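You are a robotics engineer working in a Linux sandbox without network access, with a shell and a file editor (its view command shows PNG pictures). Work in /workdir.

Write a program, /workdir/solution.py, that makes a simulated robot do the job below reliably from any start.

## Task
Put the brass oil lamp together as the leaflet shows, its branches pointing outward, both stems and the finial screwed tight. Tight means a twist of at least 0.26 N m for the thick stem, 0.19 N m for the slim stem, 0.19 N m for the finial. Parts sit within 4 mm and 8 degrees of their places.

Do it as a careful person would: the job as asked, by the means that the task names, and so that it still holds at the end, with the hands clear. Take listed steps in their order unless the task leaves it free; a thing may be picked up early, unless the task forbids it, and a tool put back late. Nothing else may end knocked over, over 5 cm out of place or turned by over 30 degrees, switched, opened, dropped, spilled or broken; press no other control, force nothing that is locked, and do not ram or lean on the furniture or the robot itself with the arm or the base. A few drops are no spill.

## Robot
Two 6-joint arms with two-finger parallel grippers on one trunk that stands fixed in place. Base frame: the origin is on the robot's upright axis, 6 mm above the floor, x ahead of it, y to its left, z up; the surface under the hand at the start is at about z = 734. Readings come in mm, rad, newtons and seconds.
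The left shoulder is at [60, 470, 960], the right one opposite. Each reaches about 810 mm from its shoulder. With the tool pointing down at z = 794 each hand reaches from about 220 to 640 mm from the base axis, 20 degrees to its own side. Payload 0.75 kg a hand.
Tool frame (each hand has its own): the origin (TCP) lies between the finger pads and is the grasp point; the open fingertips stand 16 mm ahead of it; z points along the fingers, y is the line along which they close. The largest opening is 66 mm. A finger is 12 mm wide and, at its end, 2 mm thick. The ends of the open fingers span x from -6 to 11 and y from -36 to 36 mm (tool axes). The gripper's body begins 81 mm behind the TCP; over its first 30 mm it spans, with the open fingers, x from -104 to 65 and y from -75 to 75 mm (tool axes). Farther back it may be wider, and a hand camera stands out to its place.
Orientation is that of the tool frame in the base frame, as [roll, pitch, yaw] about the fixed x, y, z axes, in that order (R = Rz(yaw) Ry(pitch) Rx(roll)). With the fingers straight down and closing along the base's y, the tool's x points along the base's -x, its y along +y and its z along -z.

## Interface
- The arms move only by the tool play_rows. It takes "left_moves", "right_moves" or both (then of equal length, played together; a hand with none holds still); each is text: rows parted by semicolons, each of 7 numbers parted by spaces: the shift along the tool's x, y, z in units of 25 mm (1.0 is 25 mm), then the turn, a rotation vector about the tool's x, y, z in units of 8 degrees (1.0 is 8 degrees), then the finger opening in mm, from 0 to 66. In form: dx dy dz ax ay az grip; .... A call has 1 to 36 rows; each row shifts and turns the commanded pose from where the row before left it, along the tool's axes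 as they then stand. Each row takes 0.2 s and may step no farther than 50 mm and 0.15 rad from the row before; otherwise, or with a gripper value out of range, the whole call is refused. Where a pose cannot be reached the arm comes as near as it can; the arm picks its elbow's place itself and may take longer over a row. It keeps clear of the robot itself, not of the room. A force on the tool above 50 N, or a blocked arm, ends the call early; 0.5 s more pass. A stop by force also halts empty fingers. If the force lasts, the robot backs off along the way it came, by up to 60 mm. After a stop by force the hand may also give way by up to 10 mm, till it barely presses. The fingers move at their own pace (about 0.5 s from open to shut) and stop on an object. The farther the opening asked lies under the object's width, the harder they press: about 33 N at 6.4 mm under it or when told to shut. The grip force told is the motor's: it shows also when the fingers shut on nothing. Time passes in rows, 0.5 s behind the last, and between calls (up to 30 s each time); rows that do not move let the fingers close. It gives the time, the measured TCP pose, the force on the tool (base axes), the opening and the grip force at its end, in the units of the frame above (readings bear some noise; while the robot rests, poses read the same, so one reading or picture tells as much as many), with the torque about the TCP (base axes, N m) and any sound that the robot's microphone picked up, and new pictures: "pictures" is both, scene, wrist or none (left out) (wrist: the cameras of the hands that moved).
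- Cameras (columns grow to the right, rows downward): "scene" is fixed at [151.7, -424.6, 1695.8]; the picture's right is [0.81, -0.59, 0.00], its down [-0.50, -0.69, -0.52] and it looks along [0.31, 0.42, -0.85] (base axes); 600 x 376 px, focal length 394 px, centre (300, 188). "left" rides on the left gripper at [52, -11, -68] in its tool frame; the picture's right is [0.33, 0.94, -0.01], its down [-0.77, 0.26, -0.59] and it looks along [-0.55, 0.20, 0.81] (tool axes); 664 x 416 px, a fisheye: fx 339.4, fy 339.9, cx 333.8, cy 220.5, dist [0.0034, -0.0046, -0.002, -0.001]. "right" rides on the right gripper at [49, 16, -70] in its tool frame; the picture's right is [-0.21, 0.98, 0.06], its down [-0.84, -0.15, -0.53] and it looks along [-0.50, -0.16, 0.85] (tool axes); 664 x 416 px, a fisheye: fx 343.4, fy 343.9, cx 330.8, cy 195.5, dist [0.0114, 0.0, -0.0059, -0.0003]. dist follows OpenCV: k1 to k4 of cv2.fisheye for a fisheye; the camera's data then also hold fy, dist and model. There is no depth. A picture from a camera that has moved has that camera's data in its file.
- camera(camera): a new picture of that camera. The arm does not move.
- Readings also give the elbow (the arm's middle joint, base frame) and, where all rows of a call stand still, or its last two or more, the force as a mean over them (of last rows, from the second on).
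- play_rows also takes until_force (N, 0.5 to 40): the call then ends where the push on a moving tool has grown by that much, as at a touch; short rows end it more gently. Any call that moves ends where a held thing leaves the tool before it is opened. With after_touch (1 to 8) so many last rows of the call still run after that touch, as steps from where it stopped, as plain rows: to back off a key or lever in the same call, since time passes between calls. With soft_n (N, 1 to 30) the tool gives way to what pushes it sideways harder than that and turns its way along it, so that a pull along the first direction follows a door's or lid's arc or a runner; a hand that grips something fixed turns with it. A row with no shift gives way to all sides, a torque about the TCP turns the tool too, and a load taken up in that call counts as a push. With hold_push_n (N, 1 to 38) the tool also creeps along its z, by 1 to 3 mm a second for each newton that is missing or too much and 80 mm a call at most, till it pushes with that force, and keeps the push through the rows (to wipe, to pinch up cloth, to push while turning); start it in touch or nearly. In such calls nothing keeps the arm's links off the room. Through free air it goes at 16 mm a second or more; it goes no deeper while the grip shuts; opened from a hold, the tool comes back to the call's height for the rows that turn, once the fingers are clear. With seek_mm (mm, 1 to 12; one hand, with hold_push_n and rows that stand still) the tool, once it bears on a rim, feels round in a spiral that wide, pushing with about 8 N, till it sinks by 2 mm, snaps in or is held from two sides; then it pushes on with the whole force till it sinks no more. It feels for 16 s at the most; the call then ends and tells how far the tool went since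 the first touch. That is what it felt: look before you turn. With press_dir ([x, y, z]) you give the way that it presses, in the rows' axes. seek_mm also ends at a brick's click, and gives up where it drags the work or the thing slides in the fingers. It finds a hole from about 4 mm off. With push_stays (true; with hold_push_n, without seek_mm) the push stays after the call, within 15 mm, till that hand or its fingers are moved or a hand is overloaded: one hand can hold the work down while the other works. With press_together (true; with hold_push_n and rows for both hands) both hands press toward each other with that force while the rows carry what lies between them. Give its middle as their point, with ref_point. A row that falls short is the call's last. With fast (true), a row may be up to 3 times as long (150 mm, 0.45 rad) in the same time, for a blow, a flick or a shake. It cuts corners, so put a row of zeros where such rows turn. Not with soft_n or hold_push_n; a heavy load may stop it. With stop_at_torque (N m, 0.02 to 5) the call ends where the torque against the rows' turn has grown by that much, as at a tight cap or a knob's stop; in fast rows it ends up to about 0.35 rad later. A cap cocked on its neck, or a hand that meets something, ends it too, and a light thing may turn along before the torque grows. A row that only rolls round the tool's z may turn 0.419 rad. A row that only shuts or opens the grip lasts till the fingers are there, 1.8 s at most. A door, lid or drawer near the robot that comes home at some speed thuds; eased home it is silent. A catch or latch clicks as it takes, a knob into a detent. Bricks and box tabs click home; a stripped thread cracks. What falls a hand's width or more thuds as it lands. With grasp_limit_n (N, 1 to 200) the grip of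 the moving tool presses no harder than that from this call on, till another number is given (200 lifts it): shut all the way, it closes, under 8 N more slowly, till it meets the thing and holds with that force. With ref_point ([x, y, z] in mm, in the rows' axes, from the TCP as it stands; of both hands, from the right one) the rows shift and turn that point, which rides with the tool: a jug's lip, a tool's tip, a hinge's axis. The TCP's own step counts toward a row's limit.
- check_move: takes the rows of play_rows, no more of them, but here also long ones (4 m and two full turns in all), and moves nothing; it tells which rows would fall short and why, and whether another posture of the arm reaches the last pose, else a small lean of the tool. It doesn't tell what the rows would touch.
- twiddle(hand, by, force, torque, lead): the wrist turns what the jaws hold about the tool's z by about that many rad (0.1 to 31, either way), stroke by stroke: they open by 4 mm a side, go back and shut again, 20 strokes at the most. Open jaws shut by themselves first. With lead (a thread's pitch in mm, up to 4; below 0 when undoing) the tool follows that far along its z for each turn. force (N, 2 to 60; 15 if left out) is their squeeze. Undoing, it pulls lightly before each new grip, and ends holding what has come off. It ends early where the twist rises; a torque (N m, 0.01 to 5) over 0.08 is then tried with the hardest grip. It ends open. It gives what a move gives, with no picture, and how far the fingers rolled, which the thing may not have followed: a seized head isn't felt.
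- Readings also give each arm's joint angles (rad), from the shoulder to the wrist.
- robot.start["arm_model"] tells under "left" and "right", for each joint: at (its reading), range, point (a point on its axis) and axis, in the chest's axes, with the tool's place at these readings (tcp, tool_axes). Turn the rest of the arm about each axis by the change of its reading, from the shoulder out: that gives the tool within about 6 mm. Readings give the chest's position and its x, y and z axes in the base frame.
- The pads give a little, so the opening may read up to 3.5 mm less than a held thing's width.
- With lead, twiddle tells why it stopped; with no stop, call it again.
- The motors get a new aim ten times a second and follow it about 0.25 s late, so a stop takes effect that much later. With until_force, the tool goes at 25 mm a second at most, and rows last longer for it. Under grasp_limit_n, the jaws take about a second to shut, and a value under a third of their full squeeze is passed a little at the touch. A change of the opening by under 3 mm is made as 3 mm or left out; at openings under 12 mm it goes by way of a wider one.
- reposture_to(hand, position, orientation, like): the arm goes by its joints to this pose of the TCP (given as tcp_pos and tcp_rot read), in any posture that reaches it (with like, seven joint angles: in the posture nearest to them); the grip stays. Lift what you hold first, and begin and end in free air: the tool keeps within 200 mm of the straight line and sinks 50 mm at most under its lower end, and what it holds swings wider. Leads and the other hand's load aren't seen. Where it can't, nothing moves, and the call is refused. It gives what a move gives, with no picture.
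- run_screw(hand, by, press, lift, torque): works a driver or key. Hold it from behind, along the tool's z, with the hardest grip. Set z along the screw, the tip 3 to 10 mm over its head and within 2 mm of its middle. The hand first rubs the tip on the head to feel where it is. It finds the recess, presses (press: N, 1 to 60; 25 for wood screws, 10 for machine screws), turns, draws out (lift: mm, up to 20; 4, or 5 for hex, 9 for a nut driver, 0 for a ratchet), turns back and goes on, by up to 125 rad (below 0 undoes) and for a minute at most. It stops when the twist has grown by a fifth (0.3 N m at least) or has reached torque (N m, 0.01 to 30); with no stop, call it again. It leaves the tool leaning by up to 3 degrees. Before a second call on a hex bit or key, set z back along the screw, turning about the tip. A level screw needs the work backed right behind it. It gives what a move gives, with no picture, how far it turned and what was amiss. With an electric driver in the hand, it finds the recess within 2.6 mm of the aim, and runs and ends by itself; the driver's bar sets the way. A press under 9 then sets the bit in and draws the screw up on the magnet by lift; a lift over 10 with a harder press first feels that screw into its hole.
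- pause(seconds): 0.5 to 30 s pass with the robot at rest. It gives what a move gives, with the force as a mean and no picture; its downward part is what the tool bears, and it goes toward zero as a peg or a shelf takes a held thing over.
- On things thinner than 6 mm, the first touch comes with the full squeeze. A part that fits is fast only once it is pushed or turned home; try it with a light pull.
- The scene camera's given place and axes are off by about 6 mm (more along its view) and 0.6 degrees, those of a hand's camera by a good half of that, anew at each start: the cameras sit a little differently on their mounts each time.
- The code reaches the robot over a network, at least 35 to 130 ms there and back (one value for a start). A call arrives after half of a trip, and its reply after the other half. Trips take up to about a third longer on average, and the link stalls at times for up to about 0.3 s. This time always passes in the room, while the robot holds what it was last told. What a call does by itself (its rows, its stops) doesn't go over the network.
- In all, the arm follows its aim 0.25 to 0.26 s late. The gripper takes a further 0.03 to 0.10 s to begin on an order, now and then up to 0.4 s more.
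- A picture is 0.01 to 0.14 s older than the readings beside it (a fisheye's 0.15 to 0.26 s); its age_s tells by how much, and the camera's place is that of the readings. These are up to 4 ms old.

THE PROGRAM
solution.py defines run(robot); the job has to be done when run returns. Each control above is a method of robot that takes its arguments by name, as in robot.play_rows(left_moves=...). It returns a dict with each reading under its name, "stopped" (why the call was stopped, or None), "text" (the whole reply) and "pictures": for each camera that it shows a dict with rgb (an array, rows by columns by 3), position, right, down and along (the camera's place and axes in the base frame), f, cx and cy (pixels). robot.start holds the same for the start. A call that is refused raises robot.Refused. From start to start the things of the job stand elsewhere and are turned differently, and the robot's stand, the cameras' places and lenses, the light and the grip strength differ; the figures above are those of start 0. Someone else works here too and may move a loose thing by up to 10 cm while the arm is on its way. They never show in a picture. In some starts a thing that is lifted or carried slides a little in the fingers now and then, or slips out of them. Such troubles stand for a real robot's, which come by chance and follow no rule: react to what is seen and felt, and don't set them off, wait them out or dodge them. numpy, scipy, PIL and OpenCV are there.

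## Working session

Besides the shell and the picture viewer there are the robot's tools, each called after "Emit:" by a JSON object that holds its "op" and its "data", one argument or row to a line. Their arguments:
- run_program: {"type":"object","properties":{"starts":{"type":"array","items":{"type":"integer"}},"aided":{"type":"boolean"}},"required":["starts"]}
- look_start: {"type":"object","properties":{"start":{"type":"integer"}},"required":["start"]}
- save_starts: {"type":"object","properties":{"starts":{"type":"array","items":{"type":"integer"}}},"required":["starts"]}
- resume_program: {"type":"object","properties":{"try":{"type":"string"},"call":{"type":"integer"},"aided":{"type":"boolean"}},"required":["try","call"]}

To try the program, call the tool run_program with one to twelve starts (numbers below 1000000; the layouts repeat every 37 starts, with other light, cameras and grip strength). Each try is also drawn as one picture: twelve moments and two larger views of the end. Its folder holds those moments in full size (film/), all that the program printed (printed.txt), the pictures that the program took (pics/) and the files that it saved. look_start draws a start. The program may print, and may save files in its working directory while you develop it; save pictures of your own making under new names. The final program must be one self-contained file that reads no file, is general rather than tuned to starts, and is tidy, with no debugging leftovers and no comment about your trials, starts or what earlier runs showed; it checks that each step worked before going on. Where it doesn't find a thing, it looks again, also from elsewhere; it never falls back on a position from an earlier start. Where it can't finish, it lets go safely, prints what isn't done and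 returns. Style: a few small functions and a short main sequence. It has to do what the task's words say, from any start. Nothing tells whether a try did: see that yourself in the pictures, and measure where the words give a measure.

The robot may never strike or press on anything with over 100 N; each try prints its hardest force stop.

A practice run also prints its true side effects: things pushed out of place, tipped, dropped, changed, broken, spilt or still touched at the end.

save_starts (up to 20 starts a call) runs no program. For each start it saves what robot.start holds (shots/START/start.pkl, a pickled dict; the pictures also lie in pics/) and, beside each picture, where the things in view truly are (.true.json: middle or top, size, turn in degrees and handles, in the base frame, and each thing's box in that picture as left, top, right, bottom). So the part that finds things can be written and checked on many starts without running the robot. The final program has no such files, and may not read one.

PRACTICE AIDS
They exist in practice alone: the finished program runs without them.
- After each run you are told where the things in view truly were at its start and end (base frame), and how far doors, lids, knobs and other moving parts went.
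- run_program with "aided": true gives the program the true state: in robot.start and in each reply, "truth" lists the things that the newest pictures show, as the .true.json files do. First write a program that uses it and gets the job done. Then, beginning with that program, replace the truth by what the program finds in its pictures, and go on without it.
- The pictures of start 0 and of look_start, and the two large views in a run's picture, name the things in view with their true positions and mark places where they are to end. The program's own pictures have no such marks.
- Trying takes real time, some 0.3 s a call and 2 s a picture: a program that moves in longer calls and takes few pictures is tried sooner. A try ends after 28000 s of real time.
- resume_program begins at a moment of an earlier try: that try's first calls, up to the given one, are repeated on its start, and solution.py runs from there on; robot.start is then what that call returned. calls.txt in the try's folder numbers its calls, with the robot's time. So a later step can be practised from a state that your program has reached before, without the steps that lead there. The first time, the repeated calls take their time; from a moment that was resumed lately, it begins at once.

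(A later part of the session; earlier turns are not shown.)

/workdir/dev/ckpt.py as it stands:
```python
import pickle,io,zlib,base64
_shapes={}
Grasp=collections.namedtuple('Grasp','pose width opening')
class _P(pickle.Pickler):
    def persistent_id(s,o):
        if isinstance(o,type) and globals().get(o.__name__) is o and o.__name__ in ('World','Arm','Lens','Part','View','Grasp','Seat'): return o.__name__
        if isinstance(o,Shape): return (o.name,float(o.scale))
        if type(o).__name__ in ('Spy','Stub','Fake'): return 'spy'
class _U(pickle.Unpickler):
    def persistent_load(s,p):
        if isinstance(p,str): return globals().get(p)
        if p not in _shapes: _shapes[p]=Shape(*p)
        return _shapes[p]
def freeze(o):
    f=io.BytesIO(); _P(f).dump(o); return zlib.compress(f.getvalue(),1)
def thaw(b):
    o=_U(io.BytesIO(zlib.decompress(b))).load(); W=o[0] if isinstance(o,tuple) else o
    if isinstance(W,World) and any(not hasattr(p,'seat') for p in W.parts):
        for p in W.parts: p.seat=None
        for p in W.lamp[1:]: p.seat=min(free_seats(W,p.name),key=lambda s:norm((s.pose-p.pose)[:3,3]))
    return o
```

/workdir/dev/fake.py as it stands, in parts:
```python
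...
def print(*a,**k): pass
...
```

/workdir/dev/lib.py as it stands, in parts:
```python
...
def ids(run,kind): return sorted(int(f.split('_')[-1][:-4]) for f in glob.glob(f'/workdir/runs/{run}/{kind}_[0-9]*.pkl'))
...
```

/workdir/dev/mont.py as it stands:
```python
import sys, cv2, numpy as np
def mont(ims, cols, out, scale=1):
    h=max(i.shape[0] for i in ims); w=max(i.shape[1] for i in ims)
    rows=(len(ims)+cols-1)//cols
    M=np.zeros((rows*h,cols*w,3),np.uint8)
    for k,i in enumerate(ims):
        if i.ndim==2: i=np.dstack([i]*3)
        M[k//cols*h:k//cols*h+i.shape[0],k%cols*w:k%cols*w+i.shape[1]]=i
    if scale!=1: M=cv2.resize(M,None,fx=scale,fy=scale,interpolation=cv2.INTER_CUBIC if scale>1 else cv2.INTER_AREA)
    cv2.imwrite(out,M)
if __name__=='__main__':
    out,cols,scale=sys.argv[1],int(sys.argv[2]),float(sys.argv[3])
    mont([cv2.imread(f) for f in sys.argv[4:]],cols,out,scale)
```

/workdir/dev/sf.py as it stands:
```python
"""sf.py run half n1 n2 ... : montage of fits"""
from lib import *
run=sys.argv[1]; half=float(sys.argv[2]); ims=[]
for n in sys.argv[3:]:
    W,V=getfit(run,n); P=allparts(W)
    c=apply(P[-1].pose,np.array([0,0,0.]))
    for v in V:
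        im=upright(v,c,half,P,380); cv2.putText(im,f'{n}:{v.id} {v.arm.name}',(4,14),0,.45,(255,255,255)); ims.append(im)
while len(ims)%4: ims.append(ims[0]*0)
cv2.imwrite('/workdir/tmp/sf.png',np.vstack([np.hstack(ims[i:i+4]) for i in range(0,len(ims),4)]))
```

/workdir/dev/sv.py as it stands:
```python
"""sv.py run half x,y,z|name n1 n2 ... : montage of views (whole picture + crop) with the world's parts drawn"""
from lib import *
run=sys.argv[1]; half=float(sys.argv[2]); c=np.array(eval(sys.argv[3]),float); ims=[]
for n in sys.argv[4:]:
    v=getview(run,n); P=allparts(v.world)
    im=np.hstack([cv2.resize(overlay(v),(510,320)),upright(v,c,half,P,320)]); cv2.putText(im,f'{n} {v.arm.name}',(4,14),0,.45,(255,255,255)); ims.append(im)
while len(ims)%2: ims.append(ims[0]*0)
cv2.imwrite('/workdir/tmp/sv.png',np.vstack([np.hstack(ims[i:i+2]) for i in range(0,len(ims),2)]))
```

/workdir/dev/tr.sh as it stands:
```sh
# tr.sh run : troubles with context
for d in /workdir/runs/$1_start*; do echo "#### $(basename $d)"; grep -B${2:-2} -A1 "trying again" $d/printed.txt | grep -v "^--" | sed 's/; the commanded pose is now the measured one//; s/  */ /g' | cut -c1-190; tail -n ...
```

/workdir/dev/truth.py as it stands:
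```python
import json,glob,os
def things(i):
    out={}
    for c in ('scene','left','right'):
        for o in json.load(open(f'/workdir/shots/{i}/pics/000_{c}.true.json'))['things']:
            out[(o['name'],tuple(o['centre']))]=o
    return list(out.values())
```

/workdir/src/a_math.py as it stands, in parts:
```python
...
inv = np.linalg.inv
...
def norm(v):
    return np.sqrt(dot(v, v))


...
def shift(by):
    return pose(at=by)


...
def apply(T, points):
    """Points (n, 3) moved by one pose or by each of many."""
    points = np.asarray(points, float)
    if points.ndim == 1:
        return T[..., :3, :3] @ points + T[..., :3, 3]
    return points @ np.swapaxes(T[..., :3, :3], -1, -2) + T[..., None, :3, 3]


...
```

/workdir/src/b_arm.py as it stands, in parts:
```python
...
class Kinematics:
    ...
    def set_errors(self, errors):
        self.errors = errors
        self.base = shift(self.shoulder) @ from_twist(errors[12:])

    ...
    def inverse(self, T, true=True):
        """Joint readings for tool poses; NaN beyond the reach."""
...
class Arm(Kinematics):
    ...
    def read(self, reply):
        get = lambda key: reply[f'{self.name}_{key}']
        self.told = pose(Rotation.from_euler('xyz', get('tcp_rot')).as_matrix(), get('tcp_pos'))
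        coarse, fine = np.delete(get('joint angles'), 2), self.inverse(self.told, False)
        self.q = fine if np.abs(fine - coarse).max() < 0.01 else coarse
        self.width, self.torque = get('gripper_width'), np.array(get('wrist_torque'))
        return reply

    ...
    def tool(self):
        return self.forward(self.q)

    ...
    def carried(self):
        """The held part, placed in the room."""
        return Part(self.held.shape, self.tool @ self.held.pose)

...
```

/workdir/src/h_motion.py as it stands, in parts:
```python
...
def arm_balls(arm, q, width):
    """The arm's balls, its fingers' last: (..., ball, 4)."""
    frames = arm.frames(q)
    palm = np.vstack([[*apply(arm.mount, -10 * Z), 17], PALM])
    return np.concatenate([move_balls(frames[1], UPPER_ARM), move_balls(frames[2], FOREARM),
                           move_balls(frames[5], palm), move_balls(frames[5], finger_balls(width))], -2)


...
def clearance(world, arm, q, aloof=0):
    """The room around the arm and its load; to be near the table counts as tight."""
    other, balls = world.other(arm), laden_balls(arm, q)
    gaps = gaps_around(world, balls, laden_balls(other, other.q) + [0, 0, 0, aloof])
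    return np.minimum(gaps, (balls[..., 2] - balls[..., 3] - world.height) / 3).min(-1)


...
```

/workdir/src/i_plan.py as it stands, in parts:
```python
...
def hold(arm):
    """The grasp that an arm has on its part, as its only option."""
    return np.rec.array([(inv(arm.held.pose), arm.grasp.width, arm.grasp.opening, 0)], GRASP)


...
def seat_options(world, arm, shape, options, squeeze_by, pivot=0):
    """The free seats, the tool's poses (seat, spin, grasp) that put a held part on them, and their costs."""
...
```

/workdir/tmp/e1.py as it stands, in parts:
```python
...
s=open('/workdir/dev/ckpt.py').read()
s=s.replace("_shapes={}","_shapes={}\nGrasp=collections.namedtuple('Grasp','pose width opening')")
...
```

```bash
cd /workdir && f(){ sed -n "$2p" runs/032_start$1/printed.txt | tr -s ' ' | sed 's/; the commanded pose is now the measured one//' | cut -c1-200; echo; }; f 12 106,121; f 14 98,180; f 19 222,243; grep -A3 -E "^ *79[5-8]\b" runs/032_start12/calls.txt | cut -c1-200 | head -12
```

```text
727 confirm <branch [ 317.3 -304.7 748.6] tilt 89.0> 0.98 0.95
730 confirm <branch [ 317.3 -304.6 748.7] tilt 88.9> 0.97 0.91
738 creep 0.1,-0.1,3.8 -1.4,-1.0,0.6
739 seize right <branch [ 317.3 -304.6 748.7] tilt 88.9> width 11.2 10.4 tool z [-0. 0.02 -1. ] at [66. 11. -1.]
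750 confirm <branch [435.4 -72.4 835.5] tilt 71.3> 0.93 0.81
753 confirm <branch [435.3 -72.4 835.7] tilt 71.0> 0.95 0.95
761 creep -0.7,3.3,1.1 -0.7,0.3,0.1
762 seize left <branch [435.3 -72.4 835.7] tilt 71.0> width 7.1 6.9 tool z [ 0.13 -0.94 -0.33] at [16. 0. 23.]
777 in hand [-2.47 -0.68 -0.33 0. 0.02 -0.01] off [-2.07 -0.2 38.28 0.01 -0.01] like 0.89 0.80 lamp [322.78 47.41 731.96]
783 creep -0.2,-0.7,4.1 -0.1,-0.9,-0.7
790 sunk [0.99 0.31 0.59] lean 3
794 in hand [ 1.18 0.01 0.61 -0. -0. -0. ] off [ 0.26 0.57 0.81 -0.01 0. ] like 0.94 0.66 lamp [323. 47.12 731.1 ]
 >> 798 play_rows right hand out of reach, approached as far as the arm can: row 9 (row 9: the arm would meet the other arm; short by 9.0 mm and 0.035 rad)
branch: out of reach; trying again
 at 798 ['secure', 'inspect', 'park', 'travel', 'go', 'follow', 'play']
== 798 branch t=1357 real=1429

624 stroke [0.12 0.08 0.12 0.09 0.11 0.12 0.08 0.12] [417.47 108.25 931.85] [0.4 0.41 0.9 ] 25.9
633 creep -0.1,-0.0,3.3 0.2,-0.3,0.8
642 stroke [0.09 0.11 0.08 0.08 0.12 0.11 0.12 0.12] [417.42 108.22 931.65] [0.1 0.2 0.79] 26.4
652 creep -0.2,1.8,1.1 -0.5,1.0,-0.0
655 stroke [0.09 0.34]
660 tighten 4 0.38 0.1
669 inspect slim stem [ 0.07 0.61 -0.38 0. -0. -0. ] 0.85 lamp [417.51 107.81 736.62]
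== 669 branch t=1108 real=1077
676 confirm <branch [ 483. -337.9 758.9] tilt 19.5> 0.97 0.95
680 confirm <branch [ 483. -337.8 759. ] tilt 19.6> 0.98 0.95
688 creep -3.3,-2.6,2.4 0.1,0.6,0.0
689 seize right <branch [ 483. -337.8 759. ] tilt 19.6> width 7.9 7.6 tool z [ 0.59 0.48 -0.65] at [21. 0. 24.]
branch: the arm is held up; trying again
 at 693 ['mount', 'insert', 'slide', 'follow']
== 693 branch t=1158 real=1122
697 in hand [-0.37 0.28 -0.26 -0.01 0.02 -0.01]
703 set down [ 0.07 0.78 -0.66]
712 confirm <branch [ 469. -400.1 771.6] tilt 107.0> -0.29 -0.33
branch: the branch is not where it was; trying again
 at 712 ['mount', 'fetch', 'examine', 'confirm']
== 712 branch t=1190 real=1161
731 branch [0.82 0.82] <branch [ 468.9 -381.1 742.5] tilt 89.8> 1552
737 confirm <branch [ 477.8 -179.4 756. ] tilt 91.2> 0.85 0.77
740 confirm <branch [ 477.7 -179.7 756.2] tilt 91.7> 0.89 0.87
748 creep 0.4,-0.3,5.5 -0.6,-0.6,-0.7
749 seize right <branch [ 477.7 -179.7 756.2] tilt 91.7> width 11.3 11.5 tool z [ 0.25 0.3 -0.92] at [39. 10. -2.]
760 in hand [-0. -1.06 0.1 0.02 -0.05 -0.04] off [ 0.15 2.23 43.9 -0.04 0.04] like 0.96 0.92 lamp [417.81 108.02 736.85]
765 creep -1.2,-0.1,0.9 -0.3,0.6,2.3
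768 sunk [-0.15 0.5 21.03] lean 74
769 wiggled [-5.88 4.08 5.64]
770 wiggled [-7.61 1.73 -6.35]
774 in hand [-2.31 -0.62 0.24 0.01 -0.07 -0.02] off [ 6.38 -1.85 -2.89 -0.05 0.06] like 0.06 0.48 lamp [418.06 108.55 737.14]
784 inspect branch [ 6.14 -2.42 -2.27 0.02 -0.03 -0.06] -1.2 lamp [418.28 107.9 736.54]
787 inspect branch [ 5.21 -1.55 -0.63 -0.01 -0.06 -0.09] -0.55 lamp [417.88 108.35 736.37]
branch: the branch does not sit on its seat; trying again
 at 787 ['secure', 'inspect']
== 787 branch t=1324 real=1299
793 confirm <branch [355.1 124.4 874.8] tilt 2.5> -1.2 -1.2
branch: the branch is not where it was; trying again
 at 793 ['mount', 'fetch', 'examine', 'confirm']
== 793 branch t=1333 real=1306
812 branch [-1.2 -1.2] <branch [468.1 58. 766.6] tilt 100.2> 1328
812 branch [-1.2 -1.2] <branch [468.8 57.1 753.4] tilt 98.2> 1328
819 confirm <branch [ 469.1 -381.6 743.3] tilt 90.8> 0.94 0.92
823 confirm <branch [ 469.2 -381.6 743.5] tilt 90.3> 0.97 0.96
831 creep 1.4,0.1,4.0 -0.2,0.1,-0.0
832 seize right <branch [ 469.2 -381.6 743.5] tilt 90.3> width 12.5 11.5 tool z [ 0.01 0.05 -1. ] at [ 17. -11. 17.]
843 in hand [ 0.75 -0.74 1.02 0. 0.01 0. ] off [ 1.82 1.35 42.07 0. 0. ] like 0.87 0.91 lamp [417.21 108.07 736.86]
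850 creep 0.2,-0.2,3.1 0.3,-0.4,-1.1
858 sunk [-0.09 -0.2 -0.7 ] lean 90
862 in hand [-0.5 -0.35 -0.28 -0. 0.02 -0. ] off [-0.28 -0.6 -0.4 0.01 -0.01] like 0.94 0.70 lamp [416.79 108.43 736.96]
873 inspect branch [-0.11 -0.01 0.14 -0.01 0. -0.01] 0.92 lamp [416.99 107.31 736.25]
== 873 branch t=1479 real=1432
892 branch [-0.71 -0.87] <branch [449.5 168.4 785.2] tilt 103.1> 499
892 branch [-0.72 -1.2 ] <branch [457.1 169.4 775.8] tilt 98.4> 499
911 branch [-1.2 -1.2] <branch [454.4 167.9 778.7] tilt 77.2> 3378
911 branch [-1.2 -1.2] <branch [557.7 -95.9 767.5] tilt 143.2> 3378
930 branch [-1.2 -0. ] <branch [490.7 104.6 756.1] tilt 83.3> 1122
930 branch [-0. -1.2] <branch [490.7 104.6 756.1] tilt 83.3> 1122
948 branch [-0.34 -0.2 ] <branch [385.1 168.5 759.7] tilt 88.5> 289
948 branch [-1.2 -0. ] <branch [ 397.1 -144.9 765.4] tilt 130.7> 289
966 branch [-1.2 -1.2] <branch [393. 185.5 770. ] tilt 93.1> 758
966 branch [-1.2 -1.2] <branch [424.2 177. 760.1] tilt 30.0> 758
973 confirm <branch [ 553.5 -259.2 755.4] tilt 89.2> 0.8 0.6
976 confirm <branch [ 553.5 -259.1 755.6] tilt 89.7> 0.84 0.91
984 creep -1.3,-0.2,3.6 0.1,0.4,0.8
985 seize right <branch [ 553.5 -259.1 755.6] tilt 89.7> width 12.2 11.5 tool z [ 0.36 0.14 -0.92] at [ 51. 11. -11.]
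997 in hand [ 2.92 1.5 -0.33 -0. -0.21 -0.01] off [ 0.41 -10.25 36.02 0.06 0.01] like 0.88 0.91 lamp [417.42 108.58 737.01]
branch: the branch has shifted in the hand; trying again
 at 997 ['mount', 'insert']
== 997 branch t=1740 real=1637
1003 in hand [-0.11 0.01 -0.54 0. 0.01 -0. ]
1009 set down [ 0.1 1.82 -0.44]
1031 branch [-1.2 -1.2] <branch [488.8 116.5 775.5] tilt 86.8> 639
1031 branch [-1.2 -1.2] <branch [468.8 152.1 773.2] tilt 64.8> 639
1049 branch [-1.2 -1.2] <branch [426.1 38. 766.2] tilt 93.1> 3379
1049 branch [-1.2 0. ] <branch [457.6 45.6 767.4] tilt 124.7> 3379
1068 branch [0.61 0.66] <branch [347.8 99. 766.5] tilt 97.3> 2377
1074 confirm <branch [349.4 103.2 761.3] tilt 77.3> 0.1 -0.33
branch: the branch is not where it was; trying again
 at 1074 ['mount', 'fetch', 'examine', 'confirm']
== 1074 branch t=1905 real=1771
1094 branch [-1.2 -1.2] <branch [488.2 110.4 764.4] tilt 81.3> 2098

1351 in hand [ 0.56 -0.02 -0.28 -0. 0.01 0.01]
1357 set down [ 0.22 0.25 -0.17]
== 1360 finial t=2449 real=2563
1366 confirm <finial [569.2 328.6 755.3] tilt 99.7> 0.98 0.96
1370 confirm <finial [569.6 328.8 755.4] tilt 99.7> 0.97 0.92
1378 creep -2.6,1.4,3.3 1.0,-0.8,-0.0
1379 seize left <finial [569.6 328.8 755.4] tilt 99.7> width 24.7 25.4 tool z [ 0.52 -0.39 -0.76] at [-8. 0. 15.]
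1391 in hand [ 0.08 -0.12 0.53 0. -0.08 -0.01] off [ 2.94 -1.42 27.14 -0.01 -0.07] like 0.69 0.93 lamp [405.76 116.19 731.46]
1396 creep -0.4,-0.6,3.5 1.1,-0.4,1.0
1398 sunk [ 1.34 -0.85 9.51] lean 55
1402 in hand [-0.05 -1.07 0.7 -0. 0.04 0.02] off [0.7 0.04 9.56 0.02 0.02] like 0.84 0.89 lamp [405.6 114.42 730.91]
1412 inspect finial [-0.1 1.73 -0.18 -0.03 -0. 0. ] -0.4 lamp [405.53 113.51 731.39]
1416 inspect finial [-1.27 2.62 -4.03 -0.07 -0.03 0. ] -0.43 lamp [406.03 113.38 731.08]
finial: the finial does not sit on its seat; trying again
 at 1416 ['secure', 'inspect']
== 1416 finial t=2548 real=2688
1422 confirm <finial [409.1 112.2 978.3] tilt 0.0> -1.2 -1.2
finial: the finial is not where it was; trying again
 at 1422 ['mount', 'fetch', 'examine', 'confirm']
== 1422 finial t=2560 real=2699
1441 finial [ 0. -1.2] <finial [409.6 -1.7 738. ] tilt 94.5> 9827
1441 finial [0. 0.] <finial [558.1 197. 741.6] tilt 77.9> 9827

795 1351.0 s play_rows
796 1352.2 s play_rows
797 1353.8 s play_rows
798 1356.7 s play_rows
799 1357.5 s play_rows
800 1358.3 s play_rows
801 1359.2 s play_rows
```

```bash
cd /workdir/dev && grep -h pulled ../runs/03[12]*/printed.txt; cat > t_.py <<'E'
from lib import *
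for run in sorted(glob.glob('/workdir/runs/03[012]_*')):
    run=run.split('/')[-1]; L=open(f'/workdir/runs/{run}/printed.txt').read().split('\n')
    k=[i for i,l in enumerate(L) if l.startswith('==') and 'finial' in l]
    if not k: continue
    for i in range(k[0],len(L)):
        if ' sunk' in L[i] and 'in hand' in L[i+1]:
            n=int(L[i+1].split()[0]); out=[]
            for m in [x for x in ids(run,'v') if x>=n][:2]:
                w,d,truth=thaw(open(f'/workdir/runs/{run}/v_{m}.pkl','rb').read())
                T={o['name']:o for o in truth}
                if 'finial' in T and 'slim stem' in T: f,s=T['finial'],T['slim stem']; out.append('%s tilt %s yaw %s'%(np.array(f['centre'])-s['centre']-[0,0,66.3*w.scale],f['tilt'],f['yaw']))
            print(run,n,'s=%.3f'%w.scale,' '.join(L[i].split()[1:]),'|',' | '.join(out))
E
python3 t_.py; python3 sf.py 032_start19 50 1391 1402
```

```text
223   pulled 0.1
322   pulled -0.1
030_start2 1330 s=0.969 sunk [ 0.99 -0.51 7.91] lean 50 | [0.   0.   6.75] tilt 0 yaw -14.0 | [ 1.   -1.   30.75] tilt 2 yaw -14.0
030_start2 1353 s=0.969 sunk [ 0.78 -0.73 7.43] lean 50 | [0.   0.   6.75] tilt 0 yaw -12.0 | [0.   0.   6.75] tilt 0 yaw -12.0
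030_start3 1589 s=1.051 sunk [-0.05 -2.43 8.42] lean 79 | [0.   0.   9.33] tilt 0 yaw 115.0 | [ 0.    5.   30.33] tilt 3 yaw 115.0
030_start3 1611 s=1.051 sunk [ 0.28 -2.2 8.84] lean 78 | [0.   0.   9.33] tilt 0 yaw 113.0 | [0.   0.   9.33] tilt 0 yaw 113.0
030_start6 1416 s=1.002 sunk [-0.03 -1.01 9.33] lean 49 | [0.   0.   9.55] tilt 0 yaw -8.0 | [ 5.   -1.   31.55] tilt 1 yaw -7.0
030_start6 1439 s=1.002 sunk [ 0.7 -0.81 9.7 ] lean 48 | [0.   0.   9.55] tilt 0 yaw -7.0 | [ 1.    0.   30.55] tilt 0 yaw -6.0
030_start6 1462 s=1.002 sunk [ 0.07 -0.66 9.79] lean 48 | [0.   0.   9.55] tilt 0 yaw -6.0 | [ 2.   -2.   30.55] tilt 1 yaw -5.0
030_start6 1484 s=1.002 sunk [0.94 0.46 9.67] lean 48 | [0.   0.   9.55] tilt 0 yaw -4.0 | [ 152.    237.   -159.45] tilt 1 yaw 22.0
030_start6 1538 s=1.002 sunk [ 0.19 -0.34 9.38] lean 1 | [0.   0.   9.55] tilt 0 yaw 23.0 | [ 1.   -2.   29.55] tilt 1 yaw 22.0
030_start6 1561 s=1.002 sunk [-0.18 -0.06 9.31] lean 2 | [0.   0.   9.55] tilt 0 yaw 20.0 | [ 3.   -1.   29.55] tilt 1 yaw 20.0
030_start6 1584 s=1.002 sunk [ 0.25 -0.72 9.3 ] lean 2 | [0.   0.   9.55] tilt 0 yaw 19.0 | [ 2.   -2.   28.55] tilt 2 yaw 19.0
030_start6 1607 s=1.002 sunk [-1.4 -0.56 9.03] lean 2 | [0.   0.   9.55] tilt 0 yaw 18.0 | [ 128.    265.   -163.45] tilt 2 yaw -62.0
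030_start6 1663 s=1.002 sunk [ 0.11 -0.13 10.22] lean 1 | [0.   0.   8.55] tilt 0 yaw -138.0 | [0.   0.   9.55] tilt 0 yaw -143.0
030_start6 1691 s=1.002 sunk [ 0.18 -0.54 14.91] lean 2 | [0.   0.   8.55] tilt 0 yaw -140.0 | [ 2.    0.   33.55] tilt 4 yaw -140.0
030_start6 1713 s=1.002 sunk [-0.5 -0.36 9.8 ] lean 1 | [0.   0.   9.55] tilt 1 yaw -140.0 | [ 1.   -3.   25.55] tilt 2 yaw -140.0
030_start6 1737 s=1.002 sunk [-1.16 0.19 10.2 ] lean 1 | [1.   0.   9.55] tilt 0 yaw -146.0 | [0.   0.   9.55] tilt 0 yaw -145.0
030_start9 1394 s=1.010 sunk [ 0.59 -0.74 9.12] lean 80 | [0.   0.   8.06] tilt 0 yaw 82.0 | [ 2.   -1.   26.06] tilt 1 yaw 82.0
030_start9 1416 s=1.010 sunk [ 0.66 -0.57 9.03] lean 77 | [-2.    2.    9.06] tilt 7 yaw 76.0 | [-1.    0.   31.06] tilt 0 yaw 75.0
030_start9 1439 s=1.010 sunk [ 0.45 -0.23 9.02] lean 71 | [-1.    3.    9.06] tilt 1 yaw 76.0 | [-1.    1.   31.06] tilt 2 yaw 76.0
030_start9 1463 s=1.010 sunk [0.37 0.19 8.37] lean 71 | [0.   0.   8.06] tilt 0 yaw 75.0 | [  91.    173.   -174.94] tilt 99 yaw -137.0
030_start9 1515 s=1.010 sunk [ 0.26 -0.76 9.17] lean 63 | [0.   0.   8.06] tilt 0 yaw -5.0 | [ 1.    3.   29.06] tilt 4 yaw -5.0
030_start9 1539 s=1.010 sunk [0.94 0.04 8.03] lean 61 | [0.   0.   8.06] tilt 0 yaw 0.0 | [ 1.    1.   29.06] tilt 1 yaw 0.0
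030_start9 1562 s=1.010 sunk [-0.38 0.65 9.3 ] lean 62 | [0.   4.   9.06] tilt 1 yaw 0.0 | [ 1.    3.   35.06] tilt 3 yaw 0.0
030_start9 1584 s=1.010 sunk [ 0.11 -0.79 9.9 ] lean 61 | [-2.    3.    9.06] tilt 1 yaw 0.0 | [  90.    174.   -155.94] tilt 11 yaw -4.0
030_start9 1641 s=1.010 sunk [ 0.66 -0.42 8.33] lean 50 | [0.   0.   8.06] tilt 0 yaw -75.0 | [ 2.    2.   31.06] tilt 2 yaw -75.0
030_start9 1664 s=1.010 sunk [ 1.08 -0.94 7.97] lean 49 | [0.   0.   8.06] tilt 0 yaw -74.0 | [ 0.    1.   23.06] tilt 2 yaw -74.0
030_start9 1687 s=1.010 sunk [1.54 1.39 7.73] lean 47 | [0.   0.   8.06] tilt 0 yaw -79.0 | [ 1.    1.   19.06] tilt 2 yaw -79.0
030_start9 1712 s=1.010 sunk [ 0.56 -1.05 7.62] lean 47 | [0.   0.   8.06] tilt 0 yaw -79.0 | [  94.    176.   -160.94] tilt 5 yaw -84.0
030_start9 1771 s=1.010 sunk [ 0.94 -1.52 8.19] lean 50 | [0.   0.   8.06] tilt 0 yaw -148.0 | [ 1.    3.   29.06] tilt 3 yaw -148.0
030_start9 1796 s=1.010 sunk [ 0.25 -0.27 7.5 ] lean 48 | [0.   0.   8.06] tilt 0 yaw -148.0 | [ 2.    1.   22.06] tilt 2 yaw -147.0
030_start9 1820 s=1.010 sunk [ 0.99 -0.45 9.02] lean 48 | [0.   0.   8.06] tilt 0 yaw -133.0 | [ 0.    1.   21.06] tilt 2 yaw -133.0
030_start9 1847 s=1.010 sunk [ 1.71 -1.44 8.64] lean 47 | [0.   3.   8.06] tilt 8 yaw -137.0 | [  34.    236.   -166.94] tilt 9 yaw -163.0
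030_start9 1903 s=1.010 sunk [ 0.86 -1.28 8.26] lean 50 | [0.   0.   8.06] tilt 0 yaw 114.0 | [ 0.    4.   23.06] tilt 3 yaw 114.0
030_start9 1931 s=1.010 sunk [-0.11 -0.67 7.18] lean 48 | [0.   0.   8.06] tilt 0 yaw 115.0 | [-1.    1.   22.06] tilt 1 yaw 115.0
030_start9 1957 s=1.010 sunk [ 0.1 -0.58 7.36] lean 48 | [0.   0.   8.06] tilt 0 yaw 115.0 | [ 1.    1.   25.06] tilt 2 yaw 116.0
030_start9 1979 s=1.010 sunk [ 0.29 -0. 8.98] lean 47 | [-2.    4.    9.06] tilt 1 yaw 116.0 | [  94.    178.   -166.94] tilt 1 yaw 88.0
030_start9 2036 s=1.010 sunk [0.31 0.01 8.15] lean 52 | [0.   0.   8.06] tilt 0 yaw 65.0 | [ 1.   -1.   29.06] tilt 2 yaw 65.0
030_start9 2058 s=1.010 sunk [-0.34 -0.19 8.33] lean 51 | [0.   0.   8.06] tilt 0 yaw 61.0 | [-1.    1.   30.06] tilt 2 yaw 61.0
030_start9 2081 s=1.010 sunk [ 0.24 -1.91 8.52] lean 51 | [0.   0.   8.06] tilt 0 yaw 60.0 | [0.   0.   8.06] tilt 0 yaw 60.0
030_start9 2100 s=1.010 sunk [ 1.47 -1.83 8.82] lean 49 | [ 0.   -1.    8.06] tilt 1 yaw 60.0
030_start9 2159 s=1.010 sunk [ 0.11 -0.75 8.76] lean 49 | 
030_start9 2185 s=1.010 sunk [ 0.12 -0.15 8.34] lean 47 | 
030_start9 2207 s=1.010 sunk [-0.17 -1.27 8.17] lean 46 | 
030_start9 2233 s=1.010 sunk [ 0.36 -0.47 8.25] lean 46 | 
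030_start9 2291 s=1.010 sunk [ 0.45 -0.54 8.22] lean 50 | 
031_start10 1471 s=0.966 sunk [ 0.78 -0.38 7.26] lean 80 | [0.   0.   6.94] tilt 0 yaw 147.0 | [0.   0.   6.94] tilt 0 yaw 147.0
031_start11 1267 s=1.064 sunk [ 0.26 -2.59 6.78] lean 46 | [0.   0.   7.45] tilt 0 yaw 1.0 | [0.   0.   7.45] tilt 0 yaw 1.0
031_start7 1161 s=1.009 sunk [-0.21 -0.48 8.38] lean 60 | [0.   0.   7.12] tilt 0 yaw -17.0 | [0.   0.   7.12] tilt 0 yaw -17.0
031_start8 1393 s=0.956 sunk [ 0.73 -0.86 7.87] lean 52 | [0.   0.   8.63] tilt 0 yaw -13.0 | [0.   0.   8.63] tilt 0 yaw -14.0
032_start13 1353 s=0.992 sunk [0.43 0.41 7.69] lean 71 | [0.   0.   8.24] tilt 0 yaw -19.0 | [0.   0.   8.24] tilt 0 yaw -19.0
032_start15 1354 s=1.065 sunk [-0.53 -0.34 9.33] lean 56 | [ 0.   -1.   10.39] tilt 0 yaw -47.0 | [ 0.    0.   10.39] tilt 0 yaw -47.0
032_start16 1226 s=0.948 sunk [-0.04 -0.62 6.62] lean 49 | [0.   0.   7.18] tilt 0 yaw 8.0 | [0.   0.   7.18] tilt 0 yaw 8.0
032_start17 1205 s=0.979 sunk [0.53 0.23 7.38] lean 66 | [0.   0.   7.07] tilt 0 yaw -10.0 | [0.   0.   7.07] tilt 0 yaw -10.0
032_start18 1365 s=1.026 sunk [ 1.05 -0.05 8.44] lean 13 | [0.   0.   6.95] tilt 0 yaw -123.0 | [0.   0.   6.95] tilt 0 yaw -123.0
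032_start19 1402 s=1.025 sunk [ 1.34 -0.85 9.51] lean 55 | [0.   0.   9.05] tilt 4 yaw -13.0 | [  6.    39.   -20.95] tilt 75 yaw -12.0
```

View /workdir/tmp/sf.png

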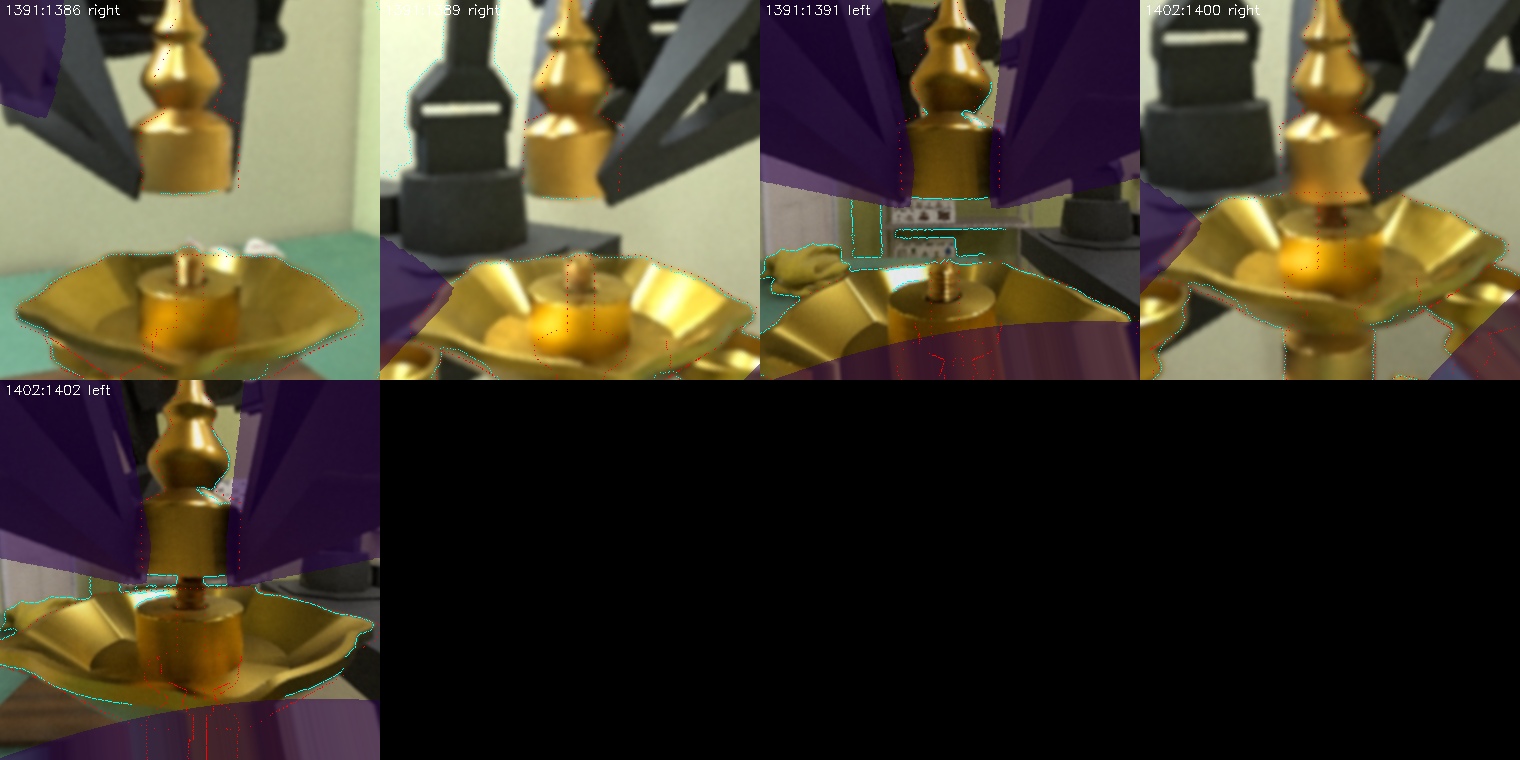

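```bash
cd /workdir/dev && cat > ins.py <<'E'
"""ins.py name runs-glob : insertion statistics"""
import re,glob,sys,os
num=lambda s:[float(x) for x in re.findall(r'-?\d+\.?\d*',s)]
for d in sorted(glob.glob('/workdir/runs/'+sys.argv[2])):
    f=d+'/log.txt' if os.path.exists(d+'/log.txt') else d+'/printed.txt'; name=''; out=[]; cur=None
    for l in open(f):
        if l.startswith('=='): name=l; cur=None
        if sys.argv[1] not in name: continue
        v=num(l)
        if ' sunk' in l: cur=['L%d'%v[4],'%.0f'%v[3]]; out.append(cur); t=v
        elif cur and 'wiggled' in l: cur.append('%.0f'%v[3]); t=v
        elif cur and ' off ' in l: cur.append('t%.1f a%.1f h%.1f k%.1f'%((t[1]**2+t[2]**2)**.5,(v[7]**2+v[8]**2)**.5,v[9],v[12])); last=cur; cur=None
        elif 'pulled' in l and out: out[-1].append('p%.1f'%v[1])
    print(d[-11:].replace('start',''),' | '.join(' '.join(c) for c in out))
E
python3 ins.py branch '03[012]_*'; python3 ins.py cup '03[012]_*' | sed 's/ k[-0-9.]*//g'; for n in drip hub spouted thick slim; do echo $n; python3 ins.py $n '03[12]_*' | cut -d' ' -f2- | tr '\n' '|'; echo; done
```

```text
/030_2 L6 4 2 t2.3 a2.2 h2.5 k0.9 | L6 3 1 t1.4 a1.4 h1.4 k0.9 | L3 3 0 t0.7 a1.1 h0.2 k0.9 | L2 2 1 t0.8 a0.8 h0.3 k0.9 | L1 12 1 t0.3 a1.1 h-2.2 k0.9
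/030_3 L17 1 t0.3 a1.0 h-0.4 k0.9 | L6 4 0 t1.7 a4.4 h-1.5 k0.8 | L2 13 0 t0.3 a1.5 h0.3 k0.8 | L1 7 0 t0.9 a0.8 h-2.6 k0.9
/030_6 L32 13 1 t0.6 a0.4 h0.3 k0.9 | L32 5 -0 t0.4 a1.4 h1.0 k0.3 | L5 2 0 t0.9 a2.5 h-3.0 k0.8 | L1 13 0 t1.1 a1.0 h1.2 k0.8
/030_9 L4 3 0 t1.9 a1.3 h0.4 k0.9 | L1 4 1 t0.9 a0.5 h0.5 k0.8 | L93 6 -0 t0.8 a1.7 h-0.6 k0.9 | L14 6 2 t0.8 a1.1 h-2.9 k0.9
031_10 L19 6 1 t0.2 a3.1 h-0.3 k0.9 | L32 2 0 t0.8 a0.8 h-0.1 k0.9 | L5 6 1 t1.8 a0.3 h1.6 k0.9 | L87 10 1 t0.9 a0.4 h-0.6 k0.8
031_11 L31 13 0 t0.8 a0.9 h0.3 k0.9 | L47 21 0 t0.9 a1.2 h-0.7 k0.8 | L2 -1 t1.0 a0.3 h0.8 k0.9 | L3 17 0 t1.1 a0.6 h-3.2 k0.9
/031_7 L14 7 0 t1.7 a4.4 h-0.0 k0.7 | L77 6 -0 t1.9 a1.9 h0.1 k0.8 | L7 2 1 t1.5 a0.5 h1.2 k0.8 | L1 9 1 t0.6 a1.3 h1.2 k0.9
/031_8 L32 -0 t0.6 a0.6 h-2.5 k0.6 | L4 14 0 t1.6 a1.1 h-0.1 k0.9 | L3 0 t0.4 a0.6 h1.0 k0.9 | L2 14 -0 t1.9 a0.6 h-2.0 k0.9
032_12 L72 0 t0.7 a4.3 h0.5 k0.8 | L2 2 1 t0.8 a3.6 h-1.6 k0.4 | L3 1 t1.0 a0.6 h0.8 k0.9
032_13 L77 6 0 t1.0 a0.5 h-0.4 k0.9 | L31 9 0 t1.1 a2.3 h-2.0 k0.7 | L3 5 0 t0.4 a0.3 h0.2 k0.8 | L6 14 1 t1.0 a0.9 h0.5 k0.8
032_14 L74 21 6 -6 t7.8 a6.6 h-2.9 k0.1 | L90 -1 t0.2 a0.7 h-0.4 k0.9 | L72 10 -0 t1.6 a1.5 h-0.2 k0.9 | L2 1 t0.8 a0.5 h1.0 k0.9
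032_15 L89 0 t0.7 a0.7 h0.5 k0.9 | L76 4 t1.4 a3.9 h-0.7 k0.6 | L3 0 t0.1 a1.2 h0.4 k0.9 | L1 14 1 t1.1 a0.9 h-0.3 k0.9
032_16 L3 5 -0 t0.6 a0.2 h-0.1 k0.9 | L3 3 1 t1.5 a0.3 h-1.2 k0.8 | L46 7 -1 t0.6 a0.6 h-0.1 k0.9 | L90 -0 t1.1 a0.7 h-0.5 k1.0
032_17 L31 0 t0.4 a0.6 h1.4 k0.9 | L1 0 t0.6 a1.1 h0.1 k0.9 | L2 0 t1.3 a1.2 h1.1 k0.7 | L2 13 -0 t1.5 a0.8 h-0.3 k0.7
032_18 L91 19 0 t1.4 a0.4 h-0.8 k0.8 | L2 6 0 t1.0 a1.2 h-0.3 k0.6 | L32 14 -0 t0.2 a1.0 h-0.4 k0.9 | L4 2 0 t1.2 a1.2 h1.9 k0.8
032_19 L31 11 0 t0.9 a1.6 h-0.4 k0.9 | L3 0 t1.3 a2.2 h-0.4 k0.9 | L47 -0 t0.8 a1.2 h0.1 k0.6 | L2 18 0 t0.6 a0.3 h1.3 k0.9
/030_2 L2 -1 t0.3 a0.8 h0.2 | L30 -2 t1.0 a0.5 h-0.4 | L39 -1 t0.7 a0.7 h-0.3 | L2 -1 t0.8 a1.7 h-0.0
/030_3 L1 -2 t0.2 a1.0 h-0.5 | L29 -1 t0.3 a0.9 h0.7 | L40 -1 t1.1 a0.5 h-0.0 | L3 -1 t0.8 a0.6 h-0.0
/030_6 L32 -1 t0.9 a1.6 h-1.4 | L40 -2 t0.6 a0.8 h-0.6 | L59 -1 t1.2 a0.9 h0.4 | L92 -1 t1.0 a1.0 h-0.0
/030_9 L3 -1 t0.5 a0.5 h-1.8 | L2 -1 t0.2 a0.8 h-1.4 | L20 0 t1.5 a0.3 h0.3 | L21 -2 t0.8 a0.6 h-0.8
031_10 L1 -0 t0.3 a0.5 h0.7 | L30 -1 t1.9 a0.7 h-0.6 | L41 -1 t0.3 a0.7 h0.2 | L92 -1 t0.9 a0.4 h-0.5
031_11 L3 1 t0.6 a0.7 h1.9 | L28 -2 t1.2 a0.3 h0.0 | L47 -1 t0.3 a0.2 h-0.2 | L96 -1 t1.9 a2.1 h0.5
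/031_7 L3 -2 t0.8 a1.6 h0.1 | L22 -1 t0.7 a1.2 h-0.5 | L29 -1 t0.7 a0.3 h-0.4 | L36 -1 t0.1 a0.1 h-0.2
/031_8 L2 -1 t0.5 a0.6 h-0.2 | L30 -1 t0.9 a1.2 h-0.1 | L49 -1 t0.6 a1.1 h-0.2 | L95 -1 t1.3 a0.6 h-0.1
032_12 
032_13 L2 -1 t1.2 a1.4 h-0.2 | L1 -1 t0.6 a0.3 h0.1 | L21 -1 t0.9 a0.6 h0.0 | L22 -1 t0.7 a0.5 h-0.7
032_14 
032_15 L3 -0 t0.4 a0.4 h0.2 | L19 -1 t0.8 a0.5 h0.4 | L37 -1 t1.2 a0.7 h0.1 | L57 -2 t1.7 a1.1 h0.4
032_16 L1 -2 t0.6 a1.1 h-1.5 | L1 -1 t0.4 a0.7 h-0.7 | L22 -2 t1.0 a1.4 h-0.2 | L22 -2 t1.3 a0.9 h-0.7
032_17 L3 -0 t0.3 a0.9 h-0.3 | L29 -2 t0.6 a0.6 h-0.5 | L49 -1 t0.4 a0.5 h-0.3 | L92 -2 t1.0 a1.2 h-1.1
032_18 L2 -2 t0.5 a0.3 h-0.2 | L3 -1 t1.0 a0.3 h-1.3 | L20 -0 t0.7 a0.5 h-0.6 | L19 -1 t0.7 a2.2 h-0.1
032_19 L23 -1 t0.6 a0.6 h0.6 | L40 -1 t0.4 a0.4 h0.3 | L60 -1 t2.9 a1.4 h-0.9 | L88 -1 t1.6 a2.7 h-0.8
drip
L1 -0 t0.4 a0.7 h-0.2 k0.8|L1 -0 t0.4 a1.8 h-0.4 k0.8|L1 13 -1 t6.6 a4.4 h0.2 k0.4|L1 0 t1.4 a1.6 h0.7 k0.7|L21 1 t1.5 a2.5 h0.6 k-0.0|L41 0 t0.8 a1.2 h0.3 k0.8|L11 -0 t0.3 a0.1 h-0.2 k0.6|L1 -0 t1.9 a2.8 h0.1 k0.8|L41 0 t0.8 a2.7 h0.3 k0.9|L1 -1 t1.6 a0.3 h-0.0 k0.8|L31 1 t0.2 a0.1 h0.4 k0.8 | L31 1 t1.1 a1.6 h0.5 k0.8|L11 16 -0 t4.1 a3.1 h-0.8 k0.6 | L1 0 t1.6 a2.1 h-0.6 k0.8|
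hub
L3 19 1 t1.2 a1.7 h-0.0 k0.9|L1 -0 t0.3 a1.2 h0.4 k0.9|L1 20 0 t3.6 a0.2 h0.1 k0.9|L1 1 t0.4 a0.5 h0.2 k0.8|L1 0 t0.5 a1.4 h1.0 k0.8|L39 1 t1.0 a1.0 h-0.1 k0.7|L1 1 t0.8 a1.1 h0.7 k0.8|L1 1 t0.6 a0.7 h1.9 k0.9|L50 0 t0.2 a1.0 h-0.2 k0.6|L1 0 t1.9 a0.9 h-1.9 k0.6|L40 0 t1.4 a0.7 h0.9 k0.7|L1 0 t0.4 a2.6 h1.5 k0.6|
spouted
L1 3 -0 t0.8 a0.7 h-0.2 k0.8|L1 -0 t1.2 a0.6 h-0.3 k0.8|L1 0 t0.7 a0.1 h-0.2 k0.9|L3 0 t0.5 a0.7 h-0.1 k0.9||L40 15 1 t0.9 a0.5 h0.5 k0.9||L1 1 t0.5 a0.6 h2.3 k0.8|L49 1 t0.7 a0.9 h0.4 k0.9|L2 -0 t1.0 a0.3 h-0.1 k0.6|L40 2 1 t0.8 a1.0 h0.3 k0.7|L11 -0 t2.0 a0.6 h-0.5 k0.9|
thick
L50 7 t1.1 a0.6 h5.2 k1.0|L40 7 t0.1 a0.7 h5.4 k0.9|L71 6 t0.7 a2.9 h4.9 k0.8|L2 8 t1.0 a4.3 h8.9 k0.4 p0.1|L61 6 t1.0 a1.1 h3.6 k0.9|L51 7 t1.2 a0.8 h5.2 k0.9|L61 6 t0.9 a0.6 h5.3 k0.8|L39 6 t1.2 a2.5 h3.9 k0.6|L60 6 t0.9 a0.8 h4.5 k0.2|L40 4 t0.8 a2.7 h3.8 k0.0|L1 9 t0.8 a0.7 h7.5 k0.9 p-0.1|L62 7 t1.2 a1.6 h3.9 k0.6|
slim
L110 7 t1.7 a3.5 h6.3 k0.5|L40 6 t0.6 a0.9 h5.0 k0.8|L40 5 t1.1 a0.6 h4.3 k0.7|L61 6 t0.9 a0.9 h5.2 k0.9|L41 5 t0.8 a0.3 h3.5 k0.8|L51 6 t0.4 a0.9 h3.6 k0.8|L41 6 t1.0 a0.8 h5.1 k0.7|L101 5 t1.7 a5.4 h2.4 k0.5|L50 4 t0.4 a1.7 h4.0 k0.6|L40 4 t0.6 a1.0 h3.3 k0.7|L50 7 t0.1 a0.2 h6.0 k0.7|L79 3 t0.6 a1.7 h3.6 k0.5|
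```

```bash
cd /workdir/dev && cat > t_.py <<'E'
from lib import *
W=thaw(open('/workdir/runs/032_start12/t_798.pkl','rb').read()); l,r=W.arms
print(l.q,r.q,l.tool[:3,3],r.tool[:3,3]); A=arm_balls(l,l.q,l.width); B=arm_balls(r,r.q,r.width)
D=norm(A[:,None,:3]-B[None,:,:3])-A[:,None,3]-B[None,:,3]; i,j=np.unravel_index(D.argmin(),D.shape); print(D.min(),i,j,A[i],B[j],apply(inv(l.tool),A[i,:3]),apply(inv(r.tool),B[j,:3]))
for a in l,r: print(a.errors[:6],a.errors[12:]); a.set_errors(a.errors*0)
A=arm_balls(l,l.q,l.width); B=arm_balls(r,r.q,r.width)
D=norm(A[:,None,:3]-B[None,:,:3])-A[:,None,3]-B[None,:,3]; i,j=np.unravel_index(D.argmin(),D.shape); print('told',D.min(),i,j,apply(inv(l.tool),A[i,:3]),apply(inv(r.tool),B[j,:3]))
W=thaw(open('/workdir/runs/032_start14/t_693.pkl','rb').read()); l,r=W.arms
print(r.q,r.tool[:3,3],r.tool[:3,2],r.carried(),W.lamp[0],clearance(W,r,r.q))
seats,tools,costs=seat_options(W,r,r.held.shape,hold(r),2); print(costs.ravel()); b=np.unravel_index(costs.argmin(),costs.shape)
for up in 0,42,44,54,64,74: print(up,r.inverse(shift(up*Z)@tools[b]),(shift(up*Z)@tools[b])[:3,3])
E
python3 t_.py; grep -n -A12 "^PALM_BOXES\|^PALM " ../src/c_shapes.py | head -40; sed -n 686,696p ../runs/032_start14/calls.txt
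```

```text
[ 1.12  0.71  1.02 -0.15  1.44  2.39] [ 1.59  0.68  0.82 -0.9   1.83  1.79] [314.73   8.37 903.25] [ 201.26   27.88 1054.4 ]
34.1572804325052 9 46 [ 258.49  102.3  1120.23   30.  ] [ 188.7    76.38 1099.95   13.  ] [ -89.58   78.95 -211.69] [-13.    47.95 -46.  ]
[-0.04  0.01 -0.02  0.12  0.03  0.03] [ 0.55  2.07 -1.26 -0.01  0.    0.  ]
[ 0.01  0.01 -0.   -0.02 -0.01  0.09] [-0.46 -1.91  1.53  0.   -0.    0.  ]
told 16.15260863102241 9 46 [ -86.85   81.35 -215.17] [-13.    47.95 -46.  ]
[ 0.91  0.74  0.85  0.34  1.03 -0.67] [415.03  66.71 969.58] [ 0.05  0.56 -0.82] <branch [413.8  50.7 943.9] tilt 4.2> <foot [417.5 107.8 768.5] tilt 0.0> -0.42114800214767456
[ inf  inf 1.87  inf]
0 [ 0.92  0.8   0.97  0.35  0.9  -0.71] [413.26  64.98 896.97]
42 [ 0.92  0.77  0.88  0.32  1.01 -0.66] [413.26  64.98 938.97]
44 [ 0.92  0.77  0.88  0.32  1.01 -0.66] [413.26  64.98 940.97]
54 [ 0.92  0.77  0.85  0.32  1.04 -0.65] [413.26  64.98 950.97]
64 [ 0.92  0.77  0.82  0.31  1.07 -0.64] [413.26  64.98 960.97]
74 [ 0.92  0.77  0.79  0.31  1.1  -0.62] [413.26  64.98 970.97]
169:PALM = np.array([(0, y, -88, 21) for y in range(-60, 61, 20)] + [
170-    (-12, 0, -112, 30), (-84, 0, -116, 30), (-52, 0, -122, 20), (0, 0, -155, 42), (0, 0, -200, 42)])
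171:PALM_BOXES = grid([-20, 20], [-76, 76], [-73, -98]), grid([-110, 68], [-30, 30], [-70, -220])
172-
173-
174-def finger_balls(width):
175-    one = FINGER + np.multiply.outer(width, [[0, 0.5, 0, 0]])
176-    return np.concatenate([one, one * [1, -1, 1, 1]], -2)
177-
178-
179-def finger_pieces(width):
180-    """The fingers as tapered boxes: (piece, end, corner, xyz)."""
181-    rings = np.array([[[(x, side * (width / 2 + y), z) for x in xs for y in ys] for xs, ys, z in FINGER_SECTIONS] for side in (-1, 1)])
182-    return np.stack([rings[:, :-1], rings[:, 1:]], 2).reshape(-1, 2, 4, 3)
183-
686 1143.5 s play_rows
687 1144.3 s play_rows
688 1145.0 s play_rows
689 1146.2 s play_rows
690 1148.2 s play_rows
691 1154.4 s play_rows
692 1157.6 s play_rows
693 1158.5 s play_rows
694 1160.5 s play_rows
695 1170.5 s play_rows
696 1171.6 s pause
```

```bash
cd /workdir/dev && grep -h tighten ../runs/032_start17/printed.txt | tr '\n' ';'; for i in 12 13 14 15 16 18 19; do echo; grep -h tighten ../runs/032_start$i/printed.txt | tr -s ' ' | tr '\n' ';'; done; echo; sed -n 108,112p ../runs/032_start19/printed.txt | tr -s ' '; ls ../runs/032_start13 | grep -E '^v_(7[89]|8[45])[0-9]\.' | tr '\n' ' '; python3 sv.py 032_start13 70 540,-64,850 790 && cp ../tmp/sv.png ../tmp/sv1.png; python3 sv.py 032_start13 70 574,-26,815 859; cp ../tmp/sv.png ../tmp/sv2.png; python3 sv.py 032_start16 70 422,-363,761 769 772; python3 -c "
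import cv2,numpy as np
a,b,c=[cv2.imread('/workdir/tmp/sv%s.png'%k) for k in ('1','2','')]
cv2.imwrite('/workdir/tmp/sv.png',np.vstack([np.hstack([a[:,:830],b[:,:830]]),c]))"
```

```text
322   tighten 4 0.31 0.1;327   tighten 10 0.42 0.1;539   tighten 4 0.33 0.09;1358   tighten 4 0.11 0.1;1363   tighten 10 0.25 0.1;1368   tighten 18 0.2 0.1;
351 tighten 4 1.07 0.13;573 tighten 4 0.75 0.11;
347 tighten 4 0.4 0.07;582 tighten 4 0.22 0.07;587 tighten 10 0.35 0.07;1526 tighten 4 0.42 0.07;
431 tighten 4 0.51 0.11;660 tighten 4 0.38 0.1;
405 tighten 4 0.94 0.1;633 tighten 4 0.53 0.09;1547 tighten 4 0.63 0.09;
325 tighten 4 0.75 0.12;560 tighten 4 0.43 0.12;1381 tighten 4 0.44 0.1;
458 tighten 4 0.81 0.09;710 tighten 4 0.25 0.09;715 tighten 10 0.36 0.09;1523 tighten 4 0.45 0.08;
402 tighten 4 0.65 0.09;635 tighten 4 0.24 0.1;640 tighten 10 0.33 0.1;
722 creep -3.0,3.1,2.5 0.6,-0.5,-0.8
723 seize right <branch [ 601.4 -381.6 761.9] tilt 8.9> width 7.7 7.5 tool z [ 0.57 -0.54 -0.63] at [14. 0. 22.]
734 in hand [ 0.06 -0.96 -1.11 0.01 0.14 -0.01] off [-3.4 -0.51 55.76 -0. 0.11] like 0.81 0.86 lamp [406.85 112.71 730.98]
branch: the branch has shifted in the hand; trying again
 at 734 ['mount', 'insert']
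v_783.pkl v_787.pkl v_790.pkl v_795.pkl v_853.pkl v_856.pkl v_859.pkl 
```

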